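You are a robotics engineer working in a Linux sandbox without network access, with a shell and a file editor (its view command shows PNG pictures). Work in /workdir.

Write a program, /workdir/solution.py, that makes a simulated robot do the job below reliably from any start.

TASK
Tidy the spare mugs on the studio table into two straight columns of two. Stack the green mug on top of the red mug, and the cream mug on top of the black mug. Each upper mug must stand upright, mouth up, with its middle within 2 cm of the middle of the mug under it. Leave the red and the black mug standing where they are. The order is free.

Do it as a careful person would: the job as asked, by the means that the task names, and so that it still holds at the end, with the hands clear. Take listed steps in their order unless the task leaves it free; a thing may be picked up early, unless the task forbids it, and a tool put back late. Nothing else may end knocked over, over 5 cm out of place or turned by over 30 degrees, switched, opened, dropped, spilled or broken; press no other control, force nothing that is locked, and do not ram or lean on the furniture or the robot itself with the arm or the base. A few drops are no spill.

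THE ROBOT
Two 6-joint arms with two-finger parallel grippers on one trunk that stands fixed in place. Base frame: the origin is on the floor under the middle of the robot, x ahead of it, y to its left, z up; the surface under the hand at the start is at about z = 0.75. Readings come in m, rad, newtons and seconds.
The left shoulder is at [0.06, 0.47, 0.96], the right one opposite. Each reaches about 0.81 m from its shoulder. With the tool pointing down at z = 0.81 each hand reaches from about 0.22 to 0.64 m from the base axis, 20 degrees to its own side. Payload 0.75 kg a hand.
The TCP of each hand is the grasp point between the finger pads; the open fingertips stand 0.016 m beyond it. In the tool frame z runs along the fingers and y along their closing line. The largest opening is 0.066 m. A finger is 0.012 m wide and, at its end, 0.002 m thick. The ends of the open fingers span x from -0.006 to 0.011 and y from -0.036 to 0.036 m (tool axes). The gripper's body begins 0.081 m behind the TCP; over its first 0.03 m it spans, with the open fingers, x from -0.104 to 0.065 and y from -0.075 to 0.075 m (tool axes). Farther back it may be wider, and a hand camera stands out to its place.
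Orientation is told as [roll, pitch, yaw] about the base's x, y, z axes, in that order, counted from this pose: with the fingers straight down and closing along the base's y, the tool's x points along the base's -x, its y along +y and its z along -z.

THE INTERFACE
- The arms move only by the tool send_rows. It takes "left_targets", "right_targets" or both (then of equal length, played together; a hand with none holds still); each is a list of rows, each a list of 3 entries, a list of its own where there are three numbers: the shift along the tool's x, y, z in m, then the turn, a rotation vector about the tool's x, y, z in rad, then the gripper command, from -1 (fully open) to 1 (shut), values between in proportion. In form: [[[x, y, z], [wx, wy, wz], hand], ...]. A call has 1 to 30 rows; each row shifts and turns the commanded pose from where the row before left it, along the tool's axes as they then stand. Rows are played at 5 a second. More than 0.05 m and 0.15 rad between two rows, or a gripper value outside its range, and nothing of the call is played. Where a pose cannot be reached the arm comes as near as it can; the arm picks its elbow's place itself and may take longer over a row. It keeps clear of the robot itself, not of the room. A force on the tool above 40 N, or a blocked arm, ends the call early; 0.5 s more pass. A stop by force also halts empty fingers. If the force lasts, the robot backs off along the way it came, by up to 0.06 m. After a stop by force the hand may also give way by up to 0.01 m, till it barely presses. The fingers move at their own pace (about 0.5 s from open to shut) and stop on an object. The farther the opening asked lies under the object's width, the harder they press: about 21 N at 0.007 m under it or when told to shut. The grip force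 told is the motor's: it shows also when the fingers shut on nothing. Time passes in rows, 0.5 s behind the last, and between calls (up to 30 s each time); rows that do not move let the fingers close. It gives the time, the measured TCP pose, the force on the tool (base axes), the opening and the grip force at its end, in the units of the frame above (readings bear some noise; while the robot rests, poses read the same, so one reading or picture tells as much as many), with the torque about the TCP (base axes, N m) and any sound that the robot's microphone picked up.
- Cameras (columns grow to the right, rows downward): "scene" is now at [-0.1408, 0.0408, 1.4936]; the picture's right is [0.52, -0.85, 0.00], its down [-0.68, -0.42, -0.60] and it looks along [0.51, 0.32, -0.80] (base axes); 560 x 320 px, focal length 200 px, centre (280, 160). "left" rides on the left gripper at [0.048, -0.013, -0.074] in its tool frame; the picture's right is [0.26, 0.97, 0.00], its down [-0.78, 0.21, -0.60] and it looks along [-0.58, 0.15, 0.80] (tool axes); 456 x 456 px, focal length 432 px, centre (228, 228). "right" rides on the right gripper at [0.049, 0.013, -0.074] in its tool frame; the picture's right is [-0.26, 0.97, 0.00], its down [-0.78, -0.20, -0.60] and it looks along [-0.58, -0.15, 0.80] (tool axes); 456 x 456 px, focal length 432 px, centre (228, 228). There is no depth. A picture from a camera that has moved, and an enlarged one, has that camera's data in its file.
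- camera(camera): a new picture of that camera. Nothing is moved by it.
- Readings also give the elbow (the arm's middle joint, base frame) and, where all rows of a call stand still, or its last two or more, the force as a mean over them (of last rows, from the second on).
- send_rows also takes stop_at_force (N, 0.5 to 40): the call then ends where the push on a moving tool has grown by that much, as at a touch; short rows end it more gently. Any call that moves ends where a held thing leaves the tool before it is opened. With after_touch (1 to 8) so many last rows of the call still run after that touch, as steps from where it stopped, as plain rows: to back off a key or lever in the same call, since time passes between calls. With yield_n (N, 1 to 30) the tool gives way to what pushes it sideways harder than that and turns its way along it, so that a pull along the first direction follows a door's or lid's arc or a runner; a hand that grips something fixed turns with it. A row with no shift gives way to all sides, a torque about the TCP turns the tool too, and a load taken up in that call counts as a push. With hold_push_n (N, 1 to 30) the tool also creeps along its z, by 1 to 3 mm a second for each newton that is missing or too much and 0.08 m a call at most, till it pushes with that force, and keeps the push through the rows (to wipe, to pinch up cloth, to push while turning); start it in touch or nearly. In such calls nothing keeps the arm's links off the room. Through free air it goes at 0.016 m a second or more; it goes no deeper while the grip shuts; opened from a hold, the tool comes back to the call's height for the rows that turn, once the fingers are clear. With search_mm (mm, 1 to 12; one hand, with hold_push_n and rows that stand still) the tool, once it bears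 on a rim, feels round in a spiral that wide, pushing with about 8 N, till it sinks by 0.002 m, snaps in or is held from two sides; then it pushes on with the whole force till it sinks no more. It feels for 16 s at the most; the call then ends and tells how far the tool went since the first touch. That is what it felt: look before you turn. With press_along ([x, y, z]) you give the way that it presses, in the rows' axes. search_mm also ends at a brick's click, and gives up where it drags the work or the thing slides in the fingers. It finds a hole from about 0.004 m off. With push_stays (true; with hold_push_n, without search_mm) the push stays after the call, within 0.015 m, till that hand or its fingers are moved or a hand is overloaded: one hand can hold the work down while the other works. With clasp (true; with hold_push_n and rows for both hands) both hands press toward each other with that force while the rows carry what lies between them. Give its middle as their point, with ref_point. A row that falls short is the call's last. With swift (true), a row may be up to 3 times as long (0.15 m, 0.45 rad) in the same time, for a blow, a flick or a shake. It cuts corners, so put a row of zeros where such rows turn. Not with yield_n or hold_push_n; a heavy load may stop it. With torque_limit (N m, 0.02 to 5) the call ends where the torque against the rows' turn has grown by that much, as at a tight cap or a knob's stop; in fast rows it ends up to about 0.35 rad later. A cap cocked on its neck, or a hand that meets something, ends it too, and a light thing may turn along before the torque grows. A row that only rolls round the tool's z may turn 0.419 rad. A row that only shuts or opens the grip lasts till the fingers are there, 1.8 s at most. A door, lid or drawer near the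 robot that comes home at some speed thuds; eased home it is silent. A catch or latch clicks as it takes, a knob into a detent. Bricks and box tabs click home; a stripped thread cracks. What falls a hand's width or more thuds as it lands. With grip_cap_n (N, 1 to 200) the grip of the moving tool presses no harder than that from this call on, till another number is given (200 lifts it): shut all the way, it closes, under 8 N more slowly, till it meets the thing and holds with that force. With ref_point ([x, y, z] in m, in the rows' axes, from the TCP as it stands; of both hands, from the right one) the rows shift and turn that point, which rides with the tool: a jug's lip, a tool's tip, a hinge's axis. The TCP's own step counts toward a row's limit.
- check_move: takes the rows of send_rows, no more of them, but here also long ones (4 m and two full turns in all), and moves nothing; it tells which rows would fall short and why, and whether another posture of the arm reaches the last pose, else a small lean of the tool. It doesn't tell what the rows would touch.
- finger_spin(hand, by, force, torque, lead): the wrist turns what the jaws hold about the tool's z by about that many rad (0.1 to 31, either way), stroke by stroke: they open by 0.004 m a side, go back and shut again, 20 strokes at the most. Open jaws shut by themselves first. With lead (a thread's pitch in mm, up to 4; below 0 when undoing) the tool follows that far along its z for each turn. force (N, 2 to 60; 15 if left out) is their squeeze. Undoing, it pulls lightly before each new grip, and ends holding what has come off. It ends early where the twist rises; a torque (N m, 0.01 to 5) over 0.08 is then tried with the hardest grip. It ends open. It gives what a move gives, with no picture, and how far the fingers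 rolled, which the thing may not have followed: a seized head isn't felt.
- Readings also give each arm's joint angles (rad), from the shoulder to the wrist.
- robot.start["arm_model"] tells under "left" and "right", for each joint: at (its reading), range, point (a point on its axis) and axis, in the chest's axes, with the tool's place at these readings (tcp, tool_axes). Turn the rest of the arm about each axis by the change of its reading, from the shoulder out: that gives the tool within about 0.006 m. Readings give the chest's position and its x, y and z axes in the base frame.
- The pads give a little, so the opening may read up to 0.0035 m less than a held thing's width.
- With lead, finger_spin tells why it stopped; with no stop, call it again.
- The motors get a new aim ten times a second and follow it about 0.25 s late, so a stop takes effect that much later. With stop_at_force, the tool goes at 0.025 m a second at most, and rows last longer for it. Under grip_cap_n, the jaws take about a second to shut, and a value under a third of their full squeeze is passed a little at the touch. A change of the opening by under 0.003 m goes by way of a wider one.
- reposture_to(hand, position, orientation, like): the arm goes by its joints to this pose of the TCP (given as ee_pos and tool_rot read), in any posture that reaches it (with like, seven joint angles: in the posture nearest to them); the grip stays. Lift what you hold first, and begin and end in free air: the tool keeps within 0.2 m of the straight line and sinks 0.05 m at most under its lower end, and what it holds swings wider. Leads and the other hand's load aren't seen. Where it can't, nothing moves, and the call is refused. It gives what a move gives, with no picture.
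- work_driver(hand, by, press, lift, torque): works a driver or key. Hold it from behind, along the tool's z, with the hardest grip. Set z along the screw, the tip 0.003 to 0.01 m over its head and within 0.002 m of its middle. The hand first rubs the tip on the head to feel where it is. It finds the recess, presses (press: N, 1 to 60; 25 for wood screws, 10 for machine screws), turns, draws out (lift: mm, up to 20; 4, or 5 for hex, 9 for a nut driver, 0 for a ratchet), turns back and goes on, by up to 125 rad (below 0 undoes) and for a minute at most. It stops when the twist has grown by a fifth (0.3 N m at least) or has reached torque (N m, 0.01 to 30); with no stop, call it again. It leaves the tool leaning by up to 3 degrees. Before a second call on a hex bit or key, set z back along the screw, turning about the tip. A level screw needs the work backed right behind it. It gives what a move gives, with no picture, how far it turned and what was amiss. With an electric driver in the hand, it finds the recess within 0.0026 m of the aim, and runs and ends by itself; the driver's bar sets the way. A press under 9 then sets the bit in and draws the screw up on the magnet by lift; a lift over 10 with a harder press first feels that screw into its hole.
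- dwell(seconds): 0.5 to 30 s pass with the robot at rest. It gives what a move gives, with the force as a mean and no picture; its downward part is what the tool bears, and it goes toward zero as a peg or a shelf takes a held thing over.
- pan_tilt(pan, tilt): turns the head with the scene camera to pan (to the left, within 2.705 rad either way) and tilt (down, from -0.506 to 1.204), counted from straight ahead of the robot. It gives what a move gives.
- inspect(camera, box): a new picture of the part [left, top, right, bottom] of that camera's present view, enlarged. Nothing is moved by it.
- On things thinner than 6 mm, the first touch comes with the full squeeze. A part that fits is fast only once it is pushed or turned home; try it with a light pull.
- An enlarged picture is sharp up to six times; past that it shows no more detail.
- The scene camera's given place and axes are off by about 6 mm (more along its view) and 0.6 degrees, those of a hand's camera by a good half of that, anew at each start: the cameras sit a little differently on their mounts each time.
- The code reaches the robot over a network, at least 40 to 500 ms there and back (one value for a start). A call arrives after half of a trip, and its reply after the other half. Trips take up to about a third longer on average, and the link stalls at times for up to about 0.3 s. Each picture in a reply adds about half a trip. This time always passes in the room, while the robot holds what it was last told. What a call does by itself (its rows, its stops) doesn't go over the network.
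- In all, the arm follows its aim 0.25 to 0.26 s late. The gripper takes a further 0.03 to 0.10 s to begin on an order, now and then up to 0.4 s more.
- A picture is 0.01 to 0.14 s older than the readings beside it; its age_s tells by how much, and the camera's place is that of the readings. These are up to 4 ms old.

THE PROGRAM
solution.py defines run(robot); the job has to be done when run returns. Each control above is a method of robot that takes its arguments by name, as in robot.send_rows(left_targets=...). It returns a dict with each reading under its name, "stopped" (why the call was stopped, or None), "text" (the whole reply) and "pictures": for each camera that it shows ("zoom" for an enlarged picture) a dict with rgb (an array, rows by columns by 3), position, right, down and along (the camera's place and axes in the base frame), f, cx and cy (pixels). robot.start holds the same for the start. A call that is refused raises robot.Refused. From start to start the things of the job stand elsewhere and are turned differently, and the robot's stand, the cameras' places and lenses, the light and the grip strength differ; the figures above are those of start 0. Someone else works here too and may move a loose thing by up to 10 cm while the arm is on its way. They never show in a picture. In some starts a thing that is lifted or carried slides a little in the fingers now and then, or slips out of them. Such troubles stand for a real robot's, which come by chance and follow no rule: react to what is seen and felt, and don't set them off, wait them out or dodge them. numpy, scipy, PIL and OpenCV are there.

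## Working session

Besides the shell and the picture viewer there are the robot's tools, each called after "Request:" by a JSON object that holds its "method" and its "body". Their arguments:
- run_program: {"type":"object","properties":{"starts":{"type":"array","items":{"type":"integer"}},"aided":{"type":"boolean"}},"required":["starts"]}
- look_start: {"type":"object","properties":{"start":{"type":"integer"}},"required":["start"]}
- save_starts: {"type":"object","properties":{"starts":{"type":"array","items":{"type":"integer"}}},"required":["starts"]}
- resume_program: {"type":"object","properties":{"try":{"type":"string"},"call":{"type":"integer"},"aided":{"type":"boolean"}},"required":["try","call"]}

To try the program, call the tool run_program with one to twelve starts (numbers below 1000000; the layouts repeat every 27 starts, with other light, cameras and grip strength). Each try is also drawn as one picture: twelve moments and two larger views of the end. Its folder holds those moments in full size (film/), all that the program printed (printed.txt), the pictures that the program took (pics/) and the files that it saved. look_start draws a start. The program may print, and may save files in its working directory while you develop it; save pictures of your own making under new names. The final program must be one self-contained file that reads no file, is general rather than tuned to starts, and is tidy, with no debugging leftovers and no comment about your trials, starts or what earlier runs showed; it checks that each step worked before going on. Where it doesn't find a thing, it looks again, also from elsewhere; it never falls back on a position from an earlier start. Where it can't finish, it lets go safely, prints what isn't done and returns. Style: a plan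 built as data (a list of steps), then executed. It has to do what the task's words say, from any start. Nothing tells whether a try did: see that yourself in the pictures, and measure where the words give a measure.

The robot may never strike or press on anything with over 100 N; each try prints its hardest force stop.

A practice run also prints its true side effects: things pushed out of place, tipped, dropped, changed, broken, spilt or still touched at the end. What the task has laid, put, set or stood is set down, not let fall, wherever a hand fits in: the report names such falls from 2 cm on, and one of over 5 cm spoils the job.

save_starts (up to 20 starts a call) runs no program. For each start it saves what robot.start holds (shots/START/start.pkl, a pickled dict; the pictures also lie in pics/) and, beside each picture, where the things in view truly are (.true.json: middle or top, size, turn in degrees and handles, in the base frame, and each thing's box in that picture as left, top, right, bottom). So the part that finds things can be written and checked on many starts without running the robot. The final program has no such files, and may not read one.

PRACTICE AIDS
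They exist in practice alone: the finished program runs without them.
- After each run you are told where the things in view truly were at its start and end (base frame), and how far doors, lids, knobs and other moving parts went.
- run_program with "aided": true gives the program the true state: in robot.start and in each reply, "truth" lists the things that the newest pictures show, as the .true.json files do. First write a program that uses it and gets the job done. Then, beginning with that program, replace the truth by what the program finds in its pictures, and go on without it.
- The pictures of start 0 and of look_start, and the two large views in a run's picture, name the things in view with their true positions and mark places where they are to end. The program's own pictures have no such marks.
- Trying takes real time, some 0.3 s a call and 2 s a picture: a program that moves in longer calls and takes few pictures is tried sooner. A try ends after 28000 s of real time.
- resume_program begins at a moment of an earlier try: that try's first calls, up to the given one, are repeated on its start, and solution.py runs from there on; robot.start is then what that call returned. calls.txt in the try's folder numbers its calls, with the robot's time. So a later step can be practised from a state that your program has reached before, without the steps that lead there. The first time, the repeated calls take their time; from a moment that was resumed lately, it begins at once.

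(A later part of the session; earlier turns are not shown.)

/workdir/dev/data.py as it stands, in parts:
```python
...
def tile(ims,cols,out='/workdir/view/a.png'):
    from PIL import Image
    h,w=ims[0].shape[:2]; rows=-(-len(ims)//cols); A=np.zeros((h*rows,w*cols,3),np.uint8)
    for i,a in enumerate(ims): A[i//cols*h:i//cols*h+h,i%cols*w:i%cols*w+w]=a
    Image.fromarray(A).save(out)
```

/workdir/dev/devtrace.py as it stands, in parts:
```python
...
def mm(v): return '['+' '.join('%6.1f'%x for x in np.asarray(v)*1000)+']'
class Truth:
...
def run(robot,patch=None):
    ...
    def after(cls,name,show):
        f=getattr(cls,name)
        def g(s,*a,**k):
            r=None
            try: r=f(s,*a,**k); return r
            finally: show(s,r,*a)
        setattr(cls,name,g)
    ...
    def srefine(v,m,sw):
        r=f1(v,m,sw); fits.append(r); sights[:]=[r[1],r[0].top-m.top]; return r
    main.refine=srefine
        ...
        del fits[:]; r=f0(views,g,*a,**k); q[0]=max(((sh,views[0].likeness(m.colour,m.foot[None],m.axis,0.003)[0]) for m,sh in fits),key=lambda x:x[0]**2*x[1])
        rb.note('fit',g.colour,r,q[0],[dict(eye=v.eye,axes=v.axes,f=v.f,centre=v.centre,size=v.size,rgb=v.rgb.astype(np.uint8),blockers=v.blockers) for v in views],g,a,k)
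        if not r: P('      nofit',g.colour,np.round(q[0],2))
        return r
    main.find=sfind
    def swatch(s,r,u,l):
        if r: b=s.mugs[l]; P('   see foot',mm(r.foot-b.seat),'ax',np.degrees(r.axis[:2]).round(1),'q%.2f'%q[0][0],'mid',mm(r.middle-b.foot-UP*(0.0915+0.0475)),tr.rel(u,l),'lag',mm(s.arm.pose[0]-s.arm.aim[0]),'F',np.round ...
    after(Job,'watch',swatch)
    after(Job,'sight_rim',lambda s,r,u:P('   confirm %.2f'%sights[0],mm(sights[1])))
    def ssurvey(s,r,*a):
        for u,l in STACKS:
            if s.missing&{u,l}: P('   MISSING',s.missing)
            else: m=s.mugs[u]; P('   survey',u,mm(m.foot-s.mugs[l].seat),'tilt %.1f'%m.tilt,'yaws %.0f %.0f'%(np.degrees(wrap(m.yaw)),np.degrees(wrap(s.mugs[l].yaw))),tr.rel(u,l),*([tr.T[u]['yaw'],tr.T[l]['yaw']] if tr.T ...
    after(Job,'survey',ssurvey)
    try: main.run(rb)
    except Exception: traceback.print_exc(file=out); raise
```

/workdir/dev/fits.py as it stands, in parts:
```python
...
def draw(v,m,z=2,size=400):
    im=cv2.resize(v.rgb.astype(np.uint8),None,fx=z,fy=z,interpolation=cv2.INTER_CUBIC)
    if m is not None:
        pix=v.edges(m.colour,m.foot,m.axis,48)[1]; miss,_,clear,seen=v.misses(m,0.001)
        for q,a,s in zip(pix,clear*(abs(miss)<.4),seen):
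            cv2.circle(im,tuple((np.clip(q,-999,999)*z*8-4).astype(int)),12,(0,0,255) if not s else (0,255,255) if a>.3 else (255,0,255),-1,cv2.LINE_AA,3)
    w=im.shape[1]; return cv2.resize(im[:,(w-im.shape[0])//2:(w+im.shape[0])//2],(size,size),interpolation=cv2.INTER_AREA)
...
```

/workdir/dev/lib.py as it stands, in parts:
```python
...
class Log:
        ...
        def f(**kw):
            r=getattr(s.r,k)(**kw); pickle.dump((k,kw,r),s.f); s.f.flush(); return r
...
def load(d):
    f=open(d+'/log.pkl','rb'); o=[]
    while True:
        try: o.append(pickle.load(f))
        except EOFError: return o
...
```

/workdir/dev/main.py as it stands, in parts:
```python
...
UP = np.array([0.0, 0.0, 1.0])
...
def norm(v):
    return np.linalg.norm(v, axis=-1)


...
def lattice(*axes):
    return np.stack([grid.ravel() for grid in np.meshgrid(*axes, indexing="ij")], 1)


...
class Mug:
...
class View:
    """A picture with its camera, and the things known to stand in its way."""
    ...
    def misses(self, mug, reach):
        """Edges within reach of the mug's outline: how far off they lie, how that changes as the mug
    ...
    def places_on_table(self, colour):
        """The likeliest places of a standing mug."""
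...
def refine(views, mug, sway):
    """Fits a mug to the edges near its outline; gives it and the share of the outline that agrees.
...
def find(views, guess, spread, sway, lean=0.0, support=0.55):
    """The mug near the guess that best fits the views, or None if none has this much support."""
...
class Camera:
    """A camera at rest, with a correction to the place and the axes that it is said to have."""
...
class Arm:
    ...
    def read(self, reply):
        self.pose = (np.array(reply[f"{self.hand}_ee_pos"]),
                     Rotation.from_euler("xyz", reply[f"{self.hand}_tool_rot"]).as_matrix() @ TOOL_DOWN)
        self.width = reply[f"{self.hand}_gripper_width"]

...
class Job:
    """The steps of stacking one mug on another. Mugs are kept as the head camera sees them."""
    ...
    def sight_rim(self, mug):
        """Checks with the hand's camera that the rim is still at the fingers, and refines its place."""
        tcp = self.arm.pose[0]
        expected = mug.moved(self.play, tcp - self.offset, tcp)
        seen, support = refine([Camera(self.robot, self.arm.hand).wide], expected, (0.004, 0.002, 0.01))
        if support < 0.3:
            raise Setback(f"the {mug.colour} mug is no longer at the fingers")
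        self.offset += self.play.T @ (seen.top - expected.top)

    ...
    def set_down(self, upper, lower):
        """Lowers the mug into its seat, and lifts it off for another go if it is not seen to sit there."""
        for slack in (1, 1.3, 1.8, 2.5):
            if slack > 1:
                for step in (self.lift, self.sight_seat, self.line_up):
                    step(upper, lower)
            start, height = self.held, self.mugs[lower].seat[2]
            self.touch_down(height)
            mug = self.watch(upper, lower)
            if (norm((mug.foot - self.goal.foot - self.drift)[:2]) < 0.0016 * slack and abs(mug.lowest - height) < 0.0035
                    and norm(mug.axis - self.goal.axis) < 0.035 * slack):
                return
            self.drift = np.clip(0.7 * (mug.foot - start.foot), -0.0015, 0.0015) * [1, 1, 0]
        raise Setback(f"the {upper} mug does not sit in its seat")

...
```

View /workdir/view/a.png

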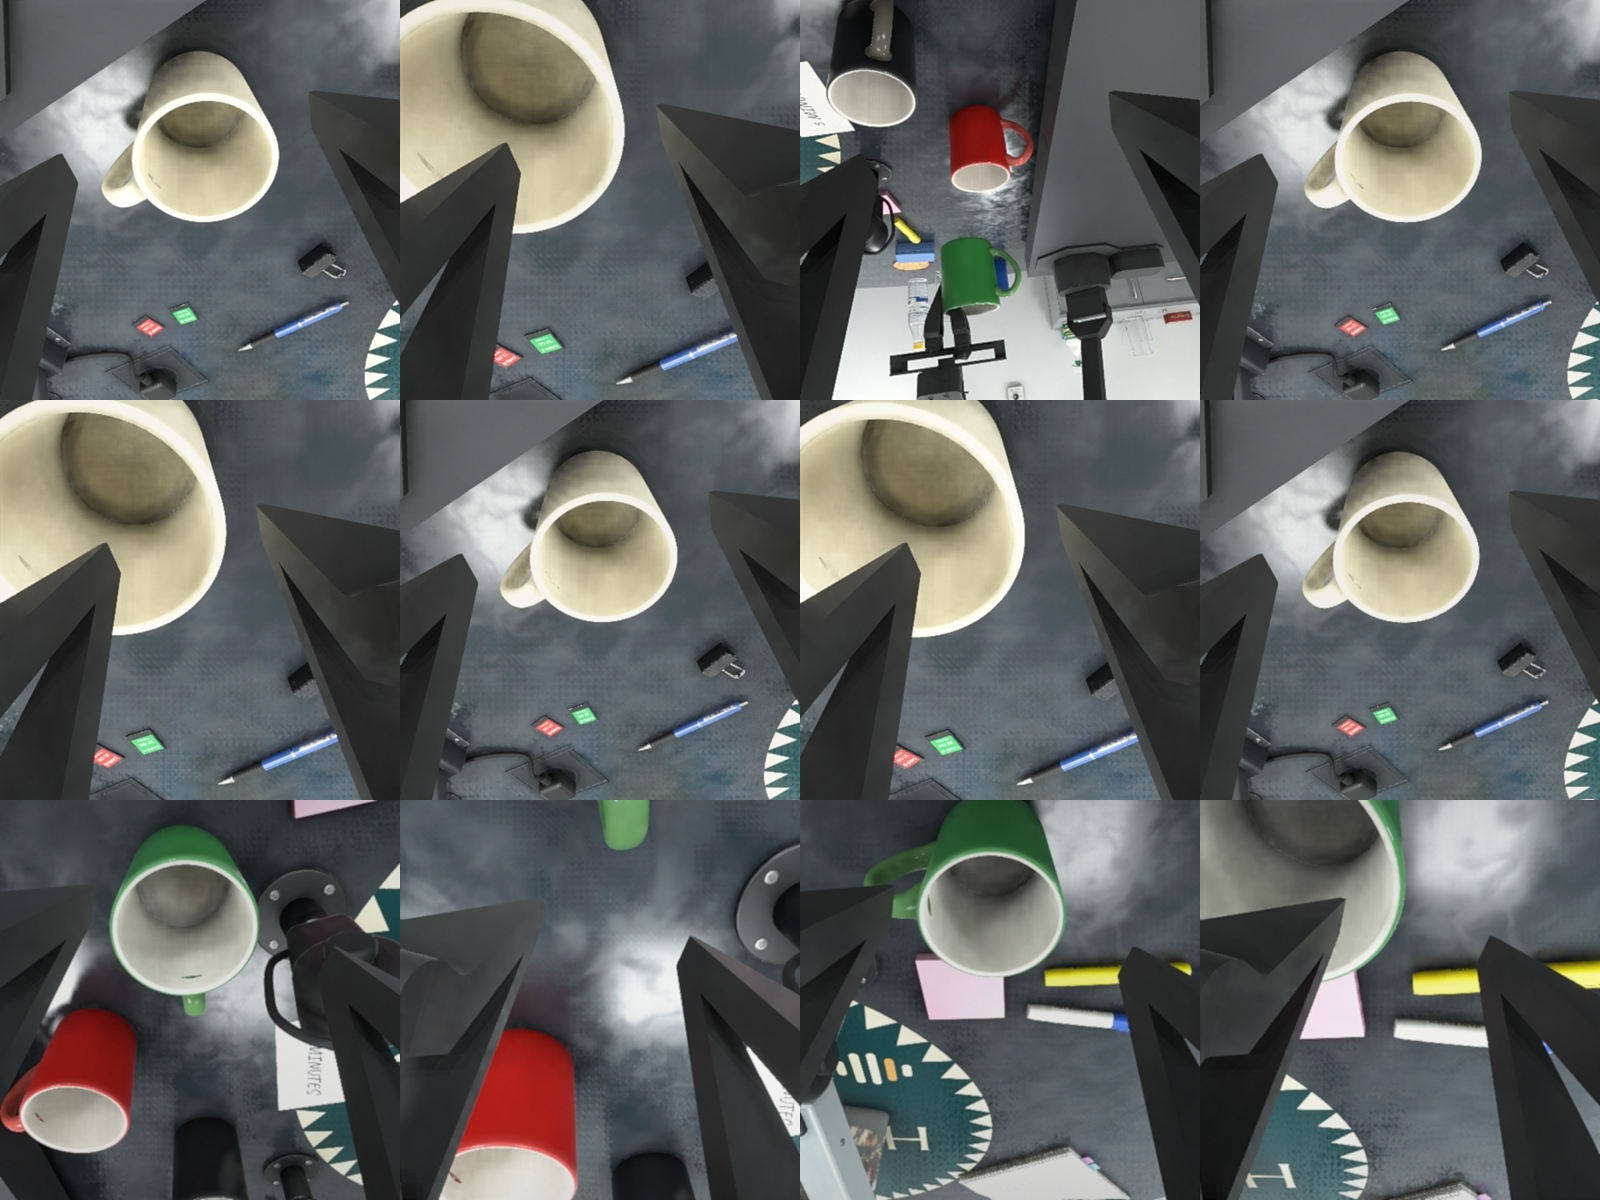

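```bash
cd /workdir; cat dev/fits.py; cat dev/lib.py | head -80; cat runs/016_start1017/pics/045_right.json; cat dev/brief.sh; cat dev/stub.py
```

```text
"""Draws logged fits: python3 fits.py run colour first count"""
from data import *
import main, cv2
from main import *
def mkview(d):
    v=View.__new__(View); v.__dict__.update(d); v.rgb=v.rgb.astype(np.float32); v.blurred={}; return v
def draw(v,m,z=2,size=400):
    im=cv2.resize(v.rgb.astype(np.uint8),None,fx=z,fy=z,interpolation=cv2.INTER_CUBIC)
    if m is not None:
        pix=v.edges(m.colour,m.foot,m.axis,48)[1]; miss,_,clear,seen=v.misses(m,0.001)
        for q,a,s in zip(pix,clear*(abs(miss)<.4),seen):
            cv2.circle(im,tuple((np.clip(q,-999,999)*z*8-4).astype(int)),12,(0,0,255) if not s else (0,255,255) if a>.3 else (255,0,255),-1,cv2.LINE_AA,3)
    w=im.shape[1]; return cv2.resize(im[:,(w-im.shape[0])//2:(w+im.shape[0])//2],(size,size),interpolation=cv2.INTER_AREA)
def logged(run):
    step=None
    for k,kw,r in lib.load('/workdir/runs/'+run):
        if k=='note' and kw[0]=='fit': yield step,kw
        elif k=='note': step=kw
if __name__=='__main__':
    run,col,a,n=sys.argv[1],sys.argv[2],int(sys.argv[3]),int(sys.argv[4]); ims=[]
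    F=[f for f in logged(run) if col in('all',f[1][1])]
    for i,(step,kw) in enumerate(F):
        if a<=i<a+n:
            print(i,step,kw[1],kw[2] and kw[2].foot,np.round(kw[3],2))
            ims+=[draw(mkview(d),kw[2] or kw[5]) for d in kw[4]]
    tile(ims,min(len(ims),4))
import numpy as np, pickle
from scipy.spatial.transform import Rotation as Rot
R0=np.diag([-1.,1,-1])
np.set_printoptions(precision=4,suppress=True,linewidth=200)
def pose(r,h): return np.array(r[h+'_ee_pos']), Rot.from_euler('xyz',r[h+'_tool_rot']).as_matrix()@R0
def E(e): return Rot.from_euler('xyz',e).as_matrix()@R0
def rows(p0,Ra,p1,Rb,g,step=0.03):
    rv=Rot.from_matrix(Ra.T@Rb).as_rotvec()
    n=int(max(1,np.ceil(np.linalg.norm(p1-p0)/step),np.ceil(np.linalg.norm(rv)/0.12)))
    out=[]
    for i in range(n):
        Ri=Ra@Rot.from_rotvec(rv*i/n).as_matrix()
        out.append([(Ri.T@(p1-p0)/n).tolist(),(rv/n).tolist(),g])
    return out
class Log:
    def __init__(s,robot):
        s.r=robot; s.start=robot.start; s.Refused=robot.Refused; s.n=0
        s.f=open('log.pkl','wb'); pickle.dump(('start',{},robot.start),s.f)
    def note(s,*a): pickle.dump(('note',a,{}),s.f); s.f.flush()
    def __getattr__(s,k):
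        def f(**kw):
            r=getattr(s.r,k)(**kw); pickle.dump((k,kw,r),s.f); s.f.flush(); return r
        return f
def load(d):
    f=open(d+'/log.pkl','rb'); o=[]
    while True:
        try: o.append(pickle.load(f))
        except EOFError: return o
def axis(t):
    a=np.radians(t['yaw']); return np.array(t['centre'])-0.0188*np.array([np.cos(a),np.sin(a),0])
def mugs(r): return [t for t in r.get('truth',[]) if t['name']=='mug' and t['centre'][1]<0.62]
def near(r,p): return min(mugs(r),key=lambda t:np.linalg.norm(axis(t)-p))
def proj(c,P):
    d=np.asarray(P)-c['position']; z=d@c['along']
    return np.stack([c['cx']+c['f']*(d@c['right'])/z,c['cy']+c['f']*(d@c['down'])/z],-1)
def zoom(robot,c,P,k=6):
    u,v=proj(c,P); w,h=280/k,160/k
    u=np.clip(u,w,560-w);v=np.clip(v,h,320-h)
    return robot.inspect(camera='scene',box=[float(u-w),float(v-h),float(u+w),float(v+h)])
class Arm:
    def __init__(s,robot,h):
        s.r=robot;s.h=h;s.p,s.R=pose(robot.start,h);s.g=-1
    def go(s,p=None,R=None,g=None,step=0.03,**kw):
        p=s.p if p is None else np.array(p,float);R=s.R if R is None else R
        if g is not None:s.g=g
        rr=rows(s.p,s.R,p,R,s.g,step)
        for i in range(0,len(rr),30):
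            r=s.r.send_rows(**{s.h+'_targets':rr[i:i+30]},**kw)
        s.p,s.R=p,R; h=s.h
        print('go',p,'->',r[h+'_ee_pos'],r[h+'_tool_rot'],'F',r[h+'_wrist_force'],'w',r[h+'_gripper_width'],r[h+'_grip_force'],r['stopped'],r['clock'])
        return r
{"position": [0.2186, -0.3127, 0.9544], "right": [0.5681, 0.8229, 0.0002], "down": [0.6623, -0.4573, 0.5935], "along": [0.4885, -0.337, -0.8048], "f": 432.1, "cx": 228.0, "cy": 228.0, "age_s": 0.108}python3 /workdir/dev/brief.py $1 | sed 's/ | nofit [a-z]* \[0\.[67][0-9]* *0\.[0-9]* *\]//g; s/ | nofit [a-z]* \[0\.[0-3][0-9]* *0\.[01]*[0-9]* *\]//g; s/ cost / c/; s/T mid//; s/>> Setback: //' | cut -c1-300
import sys; sys.path.insert(0,'/workdir/dev')
from devtrace import run
```

```bash
cd /workdir; cp solution.py dev/solution_016.py; cat > dev/t10.py <<'EOF'
from data import *
import main, cv2, json
from main import *
from fits import draw
from PIL import Image
def pic(f):
    d=json.load(open(f+'.json')); d['rgb']=np.array(Image.open(f+'.png').convert('RGB')); return View(d,(),np.eye(3),np.zeros(3))
P='/workdir/runs/016_start1017/pics/'
ims=[]
for a,b,c,xy in [('042_right','045_right','cream',(0.245,-0.382)),('118_right','120_right','cream',(0.245,-0.382))]:
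    g=Mug(c,np.r_[xy,0.75],UP)
    m=find([pic(P+a)],g,0.04,(0.03,0.02,0.08),support=0.45); print(m)
    v=pic(P+b); s,sup=refine([v],m,(0.004,0.002,0.01)); print(sup,(s.top-m.top)*1000)
    miss,_,clear,seen=v.misses(s,0.001); print(seen.reshape(4,48).sum(1), (clear*(abs(miss)<.4)).reshape(4,48).sum(1))
    ims+=[draw(pic(P+a),m),draw(v,m),draw(v,s)]
tile(ims,3)
EOF
cd dev; python3 t10.py
```

```text
Mug(colour='cream', foot=array([ 0.2489, -0.3841,  0.7526]), axis=array([-0.0055,  0.0439,  0.999 ]), yaw=np.float64(-0.009412771325185147))
0.0736949706100832 [-2.2657 -0.585  -0.7329]
[28 48 25 41] [1.     9.62   0.0142 0.0921]
Mug(colour='cream', foot=array([ 0.2492, -0.3839,  0.7524]), axis=array([-0.0054,  0.0438,  0.999 ]), yaw=np.float64(-0.007023074167228648))
0.06064359227861785 [-2.0095 -0.0479 -0.2242]
[28 48 25 43] [1.2692 7.7727 0.     0.1303]
```

View /workdir/view/a.png

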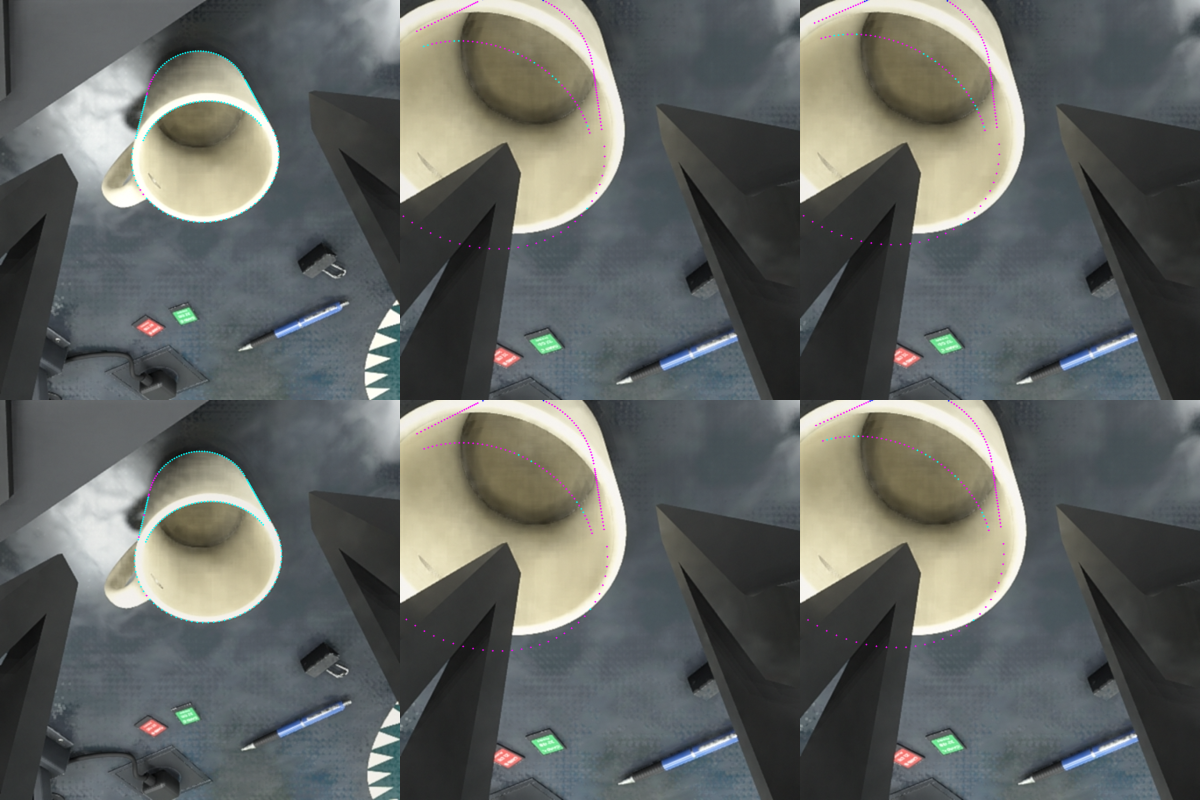

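```bash
cd /workdir/dev; cat > t10.py <<'EOF'
from data import *
import main, cv2, json, time
from main import *
from fits import draw
from PIL import Image
def pic(f):
    d=json.load(open(f+'.json')); d['rgb']=np.array(Image.open(f+'.png').convert('RGB')); return View(d,(),np.eye(3),np.zeros(3))
P='/workdir/runs/016_start1017/pics/'
ims=[]
for a,b,c,xy in [('042_right','045_right','cream',(0.245,-0.382)),('118_right','120_right','cream',(0.245,-0.382)),('020_left','022_left','green',None),('060_left','063_left','green',None)]:
    va=pic(P+a)
    if xy is None: g=next(va.places_on_table(c))
    else: g=Mug(c,np.r_[xy,0.75],UP)
    m=find([va],g,0.04,(0.03,0.02,0.08),support=0.45); print(m)
    v=pic(P+b)
    for sway in [(0.004,0.002,0.01),(0.006,0.003,0.03)]:
        t=time.time()
        F=[refine([v],replace(m,foot=m.foot+d),sway) for d in lattice([-0.009,0,0.009],[-0.009,0,0.009],[0])]
        s,sup=max(F,key=lambda f:f[1]); print(np.round([f[1] for f in F],2),((s.top-m.top)*1000).round(1),np.degrees(s.axis-m.axis).round(1),time.time()-t)
    ims+=[draw(v,s)]
tile(ims,4)
EOF
python3 t10.py
```

```text
Mug(colour='cream', foot=array([ 0.2489, -0.3841,  0.7526]), axis=array([-0.0055,  0.0439,  0.999 ]), yaw=np.float64(-0.009412771325185147))
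[0.11 0.09 0.87 0.06 0.07 0.87 0.07 0.05 0.22] [-2.3  9.2 -0.5] [ 0.2 -0.2  0. ] 0.20983409881591797
[0.1  0.09 0.88 0.06 0.08 0.88 0.06 0.17 0.24] [-2.3  9.2 -0.3] [ 0.4 -0.3  0. ] 0.16481471061706543
Mug(colour='cream', foot=array([ 0.2492, -0.3839,  0.7524]), axis=array([-0.0054,  0.0438,  0.999 ]), yaw=np.float64(-0.007023074167228648))
[0.12 0.1  0.88 0.04 0.06 0.87 0.06 0.14 0.22] [-2.8  9.1 -0.2] [ 0.3 -0.2  0. ] 0.20484113693237305
[0.12 0.11 0.88 0.05 0.06 0.87 0.05 0.17 0.23] [-2.8  9.1 -0.2] [ 0.4 -0.2  0. ] 0.16514015197753906
Mug(colour='green', foot=array([0.3603, 0.1482, 0.7506]), axis=array([0.0463, 0.0548, 0.9974]), yaw=np.float64(-0.05788363818558702))
[0.02 0.02 0.04 0.02 0.03 0.02 0.02 0.02 0.02] [-10.9   7.4  -0.3] [-0.  -0.1  0. ] 0.18865394592285156
[0.01 0.02 0.03 0.02 0.02 0.03 0.02 0.02 0.02] [-10.9   7.9   0.2] [ 0.1 -0.3  0. ] 0.16271734237670898
Mug(colour='green', foot=array([0.3346, 0.2517, 0.7446]), axis=array([0.0378, 0.0527, 0.9979]), yaw=np.float64(0.040352188261751895))
[0.06 0.05 0.07 0.04 0.72 0.07 0.03 0.72 0.72] [9.6 1.5 2. ] [-0.4  0.3 -0. ] 0.20983123779296875
[0.08 0.05 0.05 0.03 0.72 0.04 0.02 0.73 0.74] [9.5 1.4 2. ] [-1.2  0.1  0. ] 0.16125273704528809
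```

View /workdir/view/a.png

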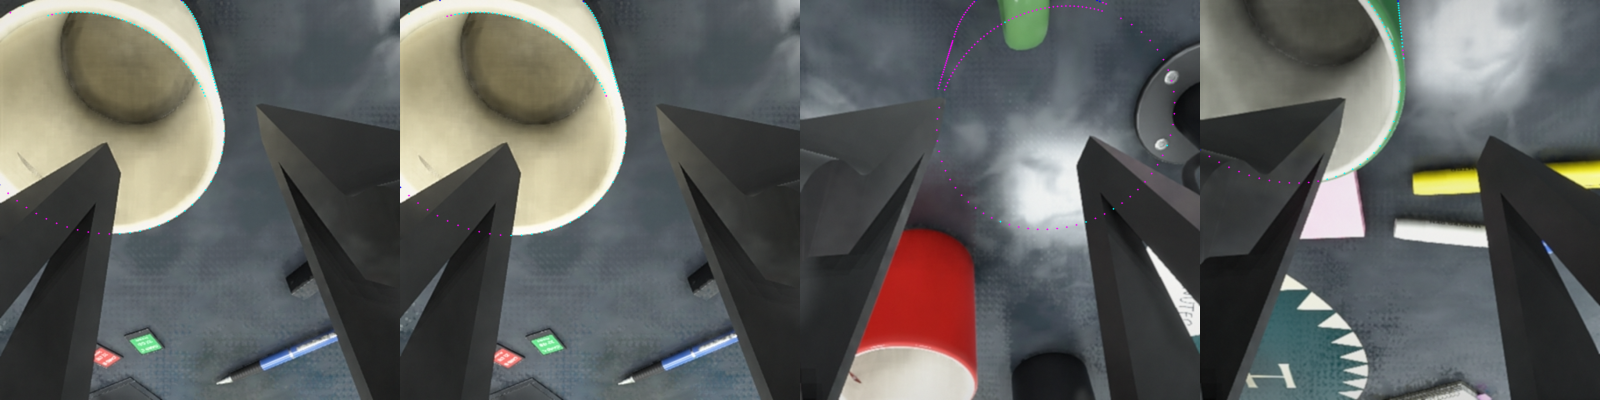

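```bash
cd /workdir/dev; python3 - <<'EOF'
s=open('main.py').read()
old=s[s.index("        seen, support = refine([Camera(self.robot, self.arm.hand).wide], expected"):s.index("        if support < 0.3:")]
new='''        views, shifts = [Camera(self.robot, self.arm.hand).wide], np.linspace(-0.014, 0.014, 5)
        fits = [refine(views, replace(expected, foot=expected.foot + shift), (0.005, 0.002, 0.02))
                for shift in lattice(shifts, shifts, [0.0])]
        seen, support = max(fits, key=lambda fit: fit[1])
'''
s=s.replace(old,new)
old='''            if (norm((mug.foot - self.goal.foot - self.drift)[:2]) < 0.0016 * slack and abs(mug.lowest - height) < 0.0035
                    and norm(mug.axis - self.goal.axis) < 0.035 * slack):
'''
new='''            miss, lean = norm((mug.foot - self.goal.foot - self.drift)[:2]), norm(mug.axis - self.goal.axis)
            if miss < 0.0016 * slack and lean < 0.035 * slack and abs(mug.lowest - height) < 0.0035:
'''
assert old in s
s=s.replace(old,new)
open('main.py','w').write(s)
t=open('devtrace.py').read()
t=t.replace("r=f1(v,m,sw); fits.append(r); sights[:]=[r[1],r[0].top-m.top]; return r","r=f1(v,m,sw); fits.append(r); return r")
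t=t.replace("""    after(Job,'sight_rim',lambda s,r,u:P('   confirm %.2f'%sights[0],mm(sights[1])))""","""    f2=Job.sight_rim
    def srim(s,m):
        del fits[:]; o=s.offset.copy()
        try: f2(s,m)
        finally: P('   confirm %.2f'%max(f[1] for f in fits),mm(s.offset-o))
    Job.sight_rim=srim""")
open('devtrace.py','w').write(t)
EOF
cp stub.py ../solution.py; cat brief.py
```

```text
"""Compact digest of the traces of a run: python3 brief.py 012"""
import sys,glob,re
for d in sorted(glob.glob('/workdir/runs/%s_*'%sys.argv[1]),key=lambda d:int(d.split('start')[1])):
    print('#',d.split('/')[-1]); step=None; n=0; line=''
    for l in open(d+'/out.txt'):
        l=re.sub(r'\s+',' ',l.strip()).replace('[ ','[')
        if l.startswith('=='):
            if step=='line_up': line+=' | lineups %d'%n
            step=l.split()[1]; n=0
            if step=='prepare':
                if line: print(line)
                line='  '+l.split()[2]+' '
        elif ' cost ' in l: line+=l
        elif l.startswith('see'):
            n+=1
            if step=='set_down' and float(re.search(r'foot \[\S+ \S+ (\S+)\]',l).group(1))<8: line+=' | seat '+l[9:l.index(' ax')]
            if step=='carry' and n==1: line+=' | carry z%s tilt %s'%(re.search(r'T mid\[\S+ \S+ (\S+)\]',l).group(1),re.search(r'tilt (\d+)',l).group(1)) if 'T mid' in l else ' | carry '+l[9:l.index('q')]
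        elif l.startswith('side None'): line+=' | NOSIDE'
        elif step=='release' and l.startswith('w'): line+=' | end '+l[9:]
        elif l.startswith('>> Set') or l.startswith('STOP') or 'NOT' in l or 'Error' in l: line+=' | (%s) %s'%(step,l[:70])
        elif l.startswith('nofit'): line+=' | '+l
    print(line)
```

Request:
{"method": "run_program", "body": {"starts": [1010,1016,1017,1020], "aided": true}}

```text
start 1010: the program ran to its end; ended at 139 s after 106 calls; force stops 0; side effects: none; picture: runs/017_start1010/film.png
truly, at the start (base frame, m): mug middle [0.425, 0.283, 0.797], turned -90.0 degrees; mug middle [0.274, 0.097, 0.797], turned -147.0 degrees; mug middle [0.284, -0.27, 0.797], turned -90.0 degrees; mug middle [0.28, -0.074, 0.797], turned 28.0 degrees; host boom swivel middle [0.514, -0.187, 0.847], turned to -0.0 degrees (shut 0.0, open 40.0); guest boom swivel middle [0.504, 0.171, 0.847], turned to -0.0 degrees (shut 0.0, open 40.0); binder clip middle [0.51, -0.29, 0.758], turned -70.0 degrees; index card middle [0.53, 0.0, 0.75], its own corners [[0.489, 0.061, 0.75], [0.495, -0.066, 0.75], [0.571, -0.062, 0.75], [0.565, 0.065, 0.75]], 100% lying open; pen middle [0.58, -0.36, 0.755], turned -86.0 degrees; host boom arm middle [0.766, -0.205, 0.939], turned to -0.0 degrees (shut 0.0, open 45.0)
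truly, at the end (base frame, m): mug middle [0.272, 0.098, 0.888], turned -151.0 degrees; mug middle [0.274, 0.097, 0.797], turned -147.0 degrees; mug middle [0.279, -0.073, 0.889], turned 33.0 degrees; mug middle [0.28, -0.074, 0.797], turned 29.0 degrees; dial middle [0.38, 0.63, 0.798], turned to 0.0 degrees (shut 0.0, open 355.0); guest fader middle [0.34, -0.635, 0.788], slid to 0.06 (shut 0.0, open 0.06); guest mute button middle [0.372, -0.635, 0.783], slid to -0.0 (shut 0.0, open 0.002); guest gain knob middle [0.413, -0.635, 0.789], turned to 135.0 degrees (shut 0.0, open 270.0); highlighter cap middle [0.496, 0.466, 0.759], turned 8.0 degrees; memory card middle [0.496, -0.452, 0.751], turned -98.0 degrees; memory card middle [0.491, -0.497, 0.751], turned -78.0 degrees; kitchen timer middle [0.38, 0.63, 0.767], turned -80.0 degrees; highlighter middle [0.502, 0.419, 0.758], turned 8.0 degrees; host fader middle [0.34, -0.685, 0.788], slid to 0.06 (shut 0.0, open 0.06); sponge middle [0.51, 0.55, 0.766]; host mute button middle [0.372, -0.685, 0.783], slid to -0.0 (shut 0.0, open 0.002)
truly, parts that move: host boom swivel turns from 0 (shut) to 40 (open) degrees: -0 at the start, -0 to -0 on the way, -0 at the end; guest boom swivel turns from 0 (shut) to 40 (open) degrees: -0 at the start, -0 to -0 on the way, -0 at the end; host boom arm turns from 0 (shut) to 45 (open) degrees: -0 at the start, -0 to -0 on the way, -0 at the end; dial turns from 0 (shut) to 355 (open) degrees: 0 at the start, 0 to 0 on the way, 0 at the end; guest fader slides from 0 (shut) to 60 (open) mm: 60 at the start, 60 to 60 on the way, 60 at the end; guest mute button slides from 0 (shut) to 2 (open) mm: -0 at the start, -0 to -0 on the way, -0 at the end; guest gain knob turns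 from 0 (shut) to 270 (open) degrees: 135 at the start, 135 to 135 on the way, 135 at the end; host fader slides from 0 (shut) to 60 (open) mm: 60 at the start, 60 to 60 on the way, 60 at the end
green on red: done
cream on black: done

start 1016: the program ran to its end; ended at 191 s after 135 calls; force stops 0; side effects: none; picture: runs/017_start1016/film.png
truly, at the start (base frame, m): mug middle [0.363, 0.353, 0.797], turned -90.0 degrees; mug middle [0.328, 0.071, 0.797], turned 30.0 degrees; mug middle [0.321, -0.226, 0.797], turned -90.0 degrees; mug middle [0.361, -0.093, 0.797], turned -161.0 degrees; guest boom swivel middle [0.454, 0.171, 0.847], turned to -0.0 degrees (shut 0.0, open 40.0); host boom swivel middle [0.464, -0.187, 0.847], turned to -0.0 degrees (shut 0.0, open 40.0); sticky notes middle [0.48, 0.285, 0.755], turned -84.0 degrees; highlighter middle [0.452, 0.419, 0.758], turned 8.0 degrees; guest boom arm middle [0.71, 0.216, 0.948], turned to -0.0 degrees (shut 0.0, open 45.0); index card middle [0.48, 0.0, 0.75], its own corners [[0.439, 0.061, 0.75], [0.445, -0.065, 0.75], [0.521, -0.062, 0.75], [0.515, 0.065, 0.75]], 100% lying open; marker pen middle [0.51, 0.41, 0.758], turned -5.0 degrees; binder clip middle [0.46, -0.29, 0.758], turned -70.0 degrees; host boom arm middle [0.716, -0.205, 0.939], turned to -0.0 degrees (shut 0.0, open 45.0); pen middle [0.53, -0.36, 0.755], turned -86.0 degrees; sponge middle [0.46, 0.55, 0.766]
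truly, at the end (base frame, m): mug middle [0.326, 0.073, 0.889], turned 39.0 degrees; mug middle [0.328, 0.071, 0.797], turned 30.0 degrees; mug middle [0.36, -0.093, 0.888], turned -163.0 degrees; mug middle [0.361, -0.093, 0.797], turned -161.0 degrees; dial middle [0.33, 0.63, 0.798], turned to 0.0 degrees (shut 0.0, open 355.0); highlighter cap middle [0.446, 0.466, 0.759], turned 8.0 degrees; highlighter middle [0.452, 0.419, 0.758], turned 8.0 degrees; memory card middle [0.446, -0.452, 0.751], turned -98.0 degrees; guest gain knob middle [0.363, -0.635, 0.789], turned to 135.0 degrees (shut 0.0, open 270.0); memory card middle [0.441, -0.497, 0.751], turned -78.0 degrees; sponge middle [0.46, 0.55, 0.766]; kitchen timer middle [0.33, 0.63, 0.767], turned -80.0 degrees; marker pen middle [0.51, 0.41, 0.758], turned -5.0 degrees; binder clip middle [0.46, -0.29, 0.758], turned -70.0 degrees; recording console cord middle [0.454, -0.584, 0.758]; host boom swivel middle [0.464, -0.187, 0.847], turned to -0.0 degrees (shut 0.0, open 40.0)
truly, parts that move: guest boom swivel turns from 0 (shut) to 40 (open) degrees: -0 at the start, -0 to -0 on the way, -0 at the end; host boom swivel turns from 0 (shut) to 40 (open) degrees: -0 at the start, -0 to -0 on the way, -0 at the end; guest boom arm turns from 0 (shut) to 45 (open) degrees: -0 at the start, -0 to -0 on the way, -0 at the end; host boom arm turns from 0 (shut) to 45 (open) degrees: -0 at the start, -0 to -0 on the way, -0 at the end; dial turns from 0 (shut) to 355 (open) degrees: 0 at the start, 0 to 0 on the way, 0 at the end; guest fader slides from 0 (shut) to 60 (open) mm: 60 at the start, 60 to 60 on the way, 60 at the end; guest gain knob turns from 0 (shut) to 270 (open) degrees: 135 at the start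, 135 to 135 on the way, 135 at the end; guest mute button slides from 0 (shut) to 2 (open) mm: -0 at the start, -0 to -0 on the way, -0 at the end
Setback: the fingers do not hold the mug's wall.
green on red: done
cream on black: done

start 1017: the program ran to its end; ended at 143 s after 108 calls; force stops 0; side effects: none; picture: runs/017_start1017/film.png
truly, at the start (base frame, m): mug middle [0.367, 0.14, 0.797], turned -90.0 degrees; mug middle [0.251, 0.013, 0.797], turned -166.0 degrees; mug middle [0.245, -0.382, 0.797], turned -90.0 degrees; mug middle [0.351, -0.164, 0.797], turned -113.0 degrees; guest boom swivel middle [0.454, 0.121, 0.847], turned to -0.0 degrees (shut 0.0, open 40.0); index card middle [0.48, -0.05, 0.75], its own corners [[0.439, 0.011, 0.75], [0.445, -0.115, 0.75], [0.521, -0.111, 0.75], [0.515, 0.015, 0.75]], 100% lying open; host boom swivel middle [0.464, -0.237, 0.847], turned to -0.0 degrees (shut 0.0, open 40.0); sticky notes middle [0.48, 0.235, 0.755], turned -84.0 degrees; guest boom arm middle [0.71, 0.166, 0.948], turned to -0.0 degrees (shut 0.0, open 45.0); highlighter middle [0.452, 0.369, 0.758], turned 8.0 degrees; marker pen middle [0.51, 0.36, 0.758], turned -5.0 degrees; binder clip middle [0.46, -0.34, 0.758], turned -70.0 degrees
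truly, at the end (base frame, m): mug middle [0.25, 0.016, 0.889], turned -176.0 degrees; mug middle [0.251, 0.013, 0.797], turned -166.0 degrees; mug middle [0.35, -0.165, 0.889], turned -115.0 degrees; mug middle [0.351, -0.164, 0.797], turned -113.0 degrees; dial middle [0.33, 0.58, 0.798], turned to 0.0 degrees (shut 0.0, open 355.0); kitchen timer middle [0.33, 0.58, 0.767], turned -80.0 degrees; host boom swivel middle [0.464, -0.237, 0.847], turned to -0.0 degrees (shut 0.0, open 40.0); highlighter cap middle [0.446, 0.416, 0.759], turned 8.0 degrees; sponge middle [0.46, 0.5, 0.766]; memory card middle [0.446, -0.502, 0.751], turned -98.0 degrees; binder clip middle [0.46, -0.34, 0.758], turned -70.0 degrees; highlighter middle [0.452, 0.369, 0.758], turned 8.0 degrees; memory card middle [0.441, -0.547, 0.751], turned -78.0 degrees; marker pen cap middle [0.515, 0.407, 0.759], turned -5.0 degrees; guest gain knob middle [0.363, -0.685, 0.789], turned to 135.0 degrees (shut 0.0, open 270.0); guest fader middle [0.29, -0.685, 0.788], slid to 0.06 (shut 0.0, open 0.06)
truly, parts that move: guest boom swivel turns from 0 (shut) to 40 (open) degrees: -0 at the start, -0 to -0 on the way, -0 at the end; host boom swivel turns from 0 (shut) to 40 (open) degrees: -0 at the start, -0 to -0 on the way, -0 at the end; guest boom arm turns from 0 (shut) to 45 (open) degrees: -0 at the start, -0 to -0 on the way, -0 at the end; dial turns from 0 (shut) to 355 (open) degrees: 0 at the start, 0 to 0 on the way, 0 at the end; guest fader slides from 0 (shut) to 60 (open) mm: 60 at the start, 60 to 60 on the way, 60 at the end; guest gain knob turns from 0 (shut) to 270 (open) degrees: 135 at the start, 135 to 135 on the way, 135 at the end; host boom arm turns from 0 (shut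) to 45 (open) degrees: -0 at the start, -0 to -0 on the way, -0 at the end
green on red: done
cream on black: done

start 1020: the program ran to its end; ended at 256 s after 156 calls; force stops 0; side effects: none; picture: runs/017_start1020/film.png
truly, at the start (base frame, m): mug middle [0.37, 0.259, 0.797], turned -90.0 degrees; mug middle [0.389, -0.029, 0.797], turned -83.0 degrees; mug middle [0.433, -0.394, 0.797], turned -90.0 degrees; mug middle [0.313, -0.155, 0.797], turned 171.0 degrees; guest boom swivel middle [0.504, 0.171, 0.847], turned to -0.0 degrees (shut 0.0, open 40.0); host boom swivel middle [0.514, -0.187, 0.847], turned to -0.0 degrees (shut 0.0, open 40.0); index card middle [0.53, 0.0, 0.75], its own corners [[0.489, 0.061, 0.75], [0.495, -0.066, 0.75], [0.571, -0.062, 0.75], [0.565, 0.065, 0.75]], 100% lying open; sticky notes middle [0.53, 0.285, 0.755], turned -84.0 degrees; binder clip middle [0.51, -0.29, 0.758], turned -70.0 degrees; highlighter middle [0.502, 0.419, 0.758], turned 8.0 degrees; guest boom arm middle [0.76, 0.216, 0.948], turned to -0.0 degrees (shut 0.0, open 45.0)
truly, at the end (base frame, m): mug middle [0.384, -0.029, 0.889], turned -99.0 degrees; mug middle [0.389, -0.029, 0.797], turned -83.0 degrees; mug middle [0.314, -0.155, 0.889], turned 169.0 degrees; mug middle [0.313, -0.155, 0.797], turned 171.0 degrees; dial middle [0.38, 0.63, 0.798], turned to 0.0 degrees (shut 0.0, open 355.0); guest fader middle [0.34, -0.635, 0.788], slid to 0.06 (shut 0.0, open 0.06); guest mute button middle [0.372, -0.635, 0.783], slid to -0.0 (shut 0.0, open 0.002); guest gain knob middle [0.413, -0.635, 0.789], turned to 135.0 degrees (shut 0.0, open 270.0); memory card middle [0.496, -0.452, 0.751], turned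 -98.0 degrees; highlighter cap middle [0.496, 0.466, 0.759], turned 8.0 degrees; memory card middle [0.491, -0.497, 0.751], turned -78.0 degrees; kitchen timer middle [0.38, 0.63, 0.767], turned -80.0 degrees; highlighter middle [0.502, 0.419, 0.758], turned 8.0 degrees; host fader middle [0.34, -0.685, 0.788], slid to 0.06 (shut 0.0, open 0.06); sponge middle [0.51, 0.55, 0.766]; host gain knob middle [0.413, -0.685, 0.789], turned to 135.0 degrees (shut 0.0, open 270.0)
truly, parts that move: guest boom swivel turns from 0 (shut) to 40 (open) degrees: -0 at the start, -0 to -0 on the way, -0 at the end; host boom swivel turns from 0 (shut) to 40 (open) degrees: -0 at the start, -0 to -0 on the way, -0 at the end; guest boom arm turns from 0 (shut) to 45 (open) degrees: -0 at the start, -0 to -0 on the way, -0 at the end; dial turns from 0 (shut) to 355 (open) degrees: 0 at the start, 0 to 0 on the way, 0 at the end; guest fader slides from 0 (shut) to 60 (open) mm: 60 at the start, 60 to 60 on the way, 60 at the end; guest gain knob turns from 0 (shut) to 270 (open) degrees: 135 at the start, 135 to 135 on the way, 135 at the end; host fader slides from 0 (shut) to 60 (open) mm: 60 at the start, 60 to 60 on the way, 60 at the end; host gain knob turns from 0 (shut) to 270 (open) degrees: 135 at the start, 135 to 135 on the way, 135 at the end
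Setback: the green mug is no longer at the fingers.
Setback: the fingers do not hold the mug's wall.
green on red: done
cream on black: done
```

```bash
cd /workdir; sh dev/brief.sh 017; grep -h confirm runs/017_*/out.txt | tr -s ' ' | tr '\n' ';'
```

```text
# 017_start1010
  green left c0.7 spot 160 lean 0 twist 0 | carry z64.5 tilt 2 | lineups 3 | seat [-1.8 -0.8 1.9] | end [-1.3 -0.1 -0.5] tilt 3
  cream right c0.7 spot -90 lean 0 twist 0 | carry z56.5 tilt 3 | lineups 4 | seat [0.1 0.6 -0.6] | end [-0.3 -0.1 0.5] tilt 1
# 017_start1016
  green left c0.3 spot -90 lean 0 twist 0 | (lift) STOP stopped in row 11 (left hand): the held thing left the tool; the  | (lift) the fingers do not hold the mug's wall.
  cream right c1.4 spot -140 lean -5 twist 0 | carry z49.5 tilt 6 | lineups 5 | seat [-0.6 -1.1 1.0] | end [-0.8 -0.6 -0.5] tilt 2
  green left c0.7 spot -80 lean 0 twist 0 | carry z47.5 tilt 6 | lineups 4 | seat [-0.4 0.9 2.5] | end [-0.3 -0.4 0.5] tilt 1
# 017_start1017
  green left c0.7 spot -110 lean 0 twist -10 | carry z64.5 tilt 1 | lineups 4 | seat [-2.1 -0.1 2.1] | end [-0.5 -0.2 0.5] tilt 1
  cream right c0.8 spot 160 lean 0 twist 0 | carry z53.5 tilt 2 | lineups 4 | seat [0.2 0.4 0.4] | end [-0.4 -1.3 0.5] tilt 1
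# 017_start1020
  green left c1.9 spot 160 lean -10 twist -10 | (grip) the green mug is no longer at the fingers.
  cream right c0.6 spot -100 lean 0 twist -10 | (lift) STOP stopped in row 10 (right hand): the held thing left the tool; the | (lift) the fingers do not hold the mug's wall.
  green left c2.1 spot 160 lean -10 twist -10 | carry z54.5 tilt 3 | lineups 7 | seat [-0.4 -0.1 0.3] | end [0.2 -0.1 0.5] tilt 0
  cream right c0.7 spot -160 lean 0 twist 0 | carry z58.5 tilt 3 | lineups 2 | seat [-0.1 0.2 -0.3] | end [0.9 -0.6 0.5] tilt 1
 confirm 0.86 [ 0.9 -0.4 -0.7]; confirm 0.86 [ -0.3 0.0 1.2]; confirm 0.71 [ -1.7 1.6 -0.1]; confirm 0.81 [ 0.3 1.1 1.1]; confirm 0.66 [ 0.5 2.4 1.6]; confirm 0.80 [ 0.4 0.3 -1.6]; confirm 0.76 [ -0.0 -0.9 -0.1]; confirm 0.84 [ -0.1 0.1 0.3]; confirm 0.92 [ -4.4 1.1 -0.2]; confirm 0.82 [ -0.9 0.0 -0.2]; confirm 0.93 [ 0.1 -0.7 0.5]; confirm 0.83 [ -0.6 -0.7 0.2]; confirm 0.77 [ -0.5 -1.1 -0.3]; confirm 0.91 [ -1.3 3.1 -0.2]; confirm 0.78 [ 1.0 0.4 0.3]; confirm 0.89 [ -2.0 5.9 0.1]; confirm 0.94 [ -1.1 1.9 -0.4]; confirm 0.17 [ 0.0 0.0 0.0]; confirm 0.88 [ -0.1 0.5 0.3]; confirm 0.73 [ -0.7 1.4 1.2]; confirm 0.75 [ -0.2 -0.0 0.6]; confirm 0.77 [ -2.3 1.0 -1.1]; confirm 0.84 [ 0.8 -0.8 -0.9]; confirm 0.89 [ -0.2 -1.4 0.9]; confirm 0.94 [ -0.2 0.1 0.1];
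```

```bash
cd /workdir; cat runs/016_start1016/printed.txt runs/016_start1020/printed.txt; awk '{printf "%s ", substr($4,1,1)}' runs/016_start1016/calls.txt; echo; grep -A14 "line_up green" runs/017_start1020/out.txt | cut -c1-200
```

```text
green on red: done
cream on black: done
Setback: the green mug cannot be lined up.
green on red: done
cream on black: done
c s s p c i i i i i i i i s s s c s c s c s c s s s s s s i i c i i s s s i i s s i i s s i i s s i i s i i s s i c i i s s s i i s s i i s s i i s s s s i i s s s s s i i i s s s c s c s c s c s s s s s i s i c i i s s s i i s s i i s s i i s s i i s s i i s s s i i s s i c i i s s s i i s s i i s s i i s s s s s i i s s i c i i s s s i i s s i i s s i i s s i i s s i i s s s s s i i s s i c i i s s s i i s s i i s s i i s s i i s s i i s s i i s s s s s s i i s s s s s i i 
== line_up green red t=126
   see foot [  -2.9    4.8    8.9] ax [ 0.3 -1.1] q0.91 mid [  -2.7    3.8    8.9] T mid[  -1.8    3.9    8.5] tilt 1 lag [  -0.8    3.3   -4.4] F [ 10. -14.   1.] r0.553
   see foot [  -1.2   -3.0   20.0] ax [-0.2  0.3] q0.91 mid [  -1.4   -2.8   19.9] T mid[  -0.8   -2.1   20.5] tilt 0 lag [  -2.7    1.6   -1.6] F [  8. -11.   3.] r0.556
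   see foot [   2.6   -1.1   19.8] ax [-0.3  0.5] q0.90 mid [   2.4   -0.7   19.8] T mid[   2.2   -0.1   20.5] tilt 1 lag [  -0.4    1.9    1.0] F [-1.  1. -1.] r0.556
   see foot [  -0.2   -1.5   22.5] ax [0.1 0.3] q0.85 mid [  -0.2   -1.3   22.5] T mid[   0.2   -1.1   22.5] tilt 0 lag [  -0.3    1.3    6.6] F [ 3. -4.  3.] r0.557
   see foot [   0.8    1.4   14.4] ax [ 0.  -0.1] q0.88 mid [   0.8    1.4   14.4] T mid[   1.2    1.9   14.5] tilt 0 lag [   0.2    3.2    4.0] F [ 3. -5.  3.] r0.554
   see foot [  -0.9   -3.1   20.3] ax [-0.2  0.1] q0.88 mid [  -1.0   -3.0   20.3] T mid[  -0.8   -2.1   20.5] tilt 0 lag [  -0.4    1.4    7.6] F [ 2. -4.  4.] r0.557
   see foot [  -0.2   -0.7   15.8] ax [-0.1 -0.1] q0.88 mid [  -0.3   -0.8   15.8] T mid[   0.2   -0.1   16.5] tilt 0 lag [  -0.6    1.2    6.3] F [ 5. -6.  4.] r0.555
== set_down green red t=164
   see foot [  -0.4   -0.1    0.3] ax [-0.3 -0.1] q0.90 mid [  -0.6   -0.2    0.3] T mid[   0.2   -0.1   -0.5] tilt 0 lag [  -1.4    1.2    7.6] F [ 4. -4.  4.] r0.550
== release green red t=170
   w 0.0396 T mid[   0.2   -0.1    0.5] tilt 0
== verify green red t=174
   survey green [   2.2    0.1   -1.5] tilt 0.7 yaws -97 -83 T mid[   0.2   -0.1    0.5] tilt 0 -99.0 -83.0
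   survey cream [  46.4 -200.9  -91.5] tilt 0.0 yaws -80 170 T mid[  46.2 -199.5  -91.5] tilt 0 -80.0 171.0
```

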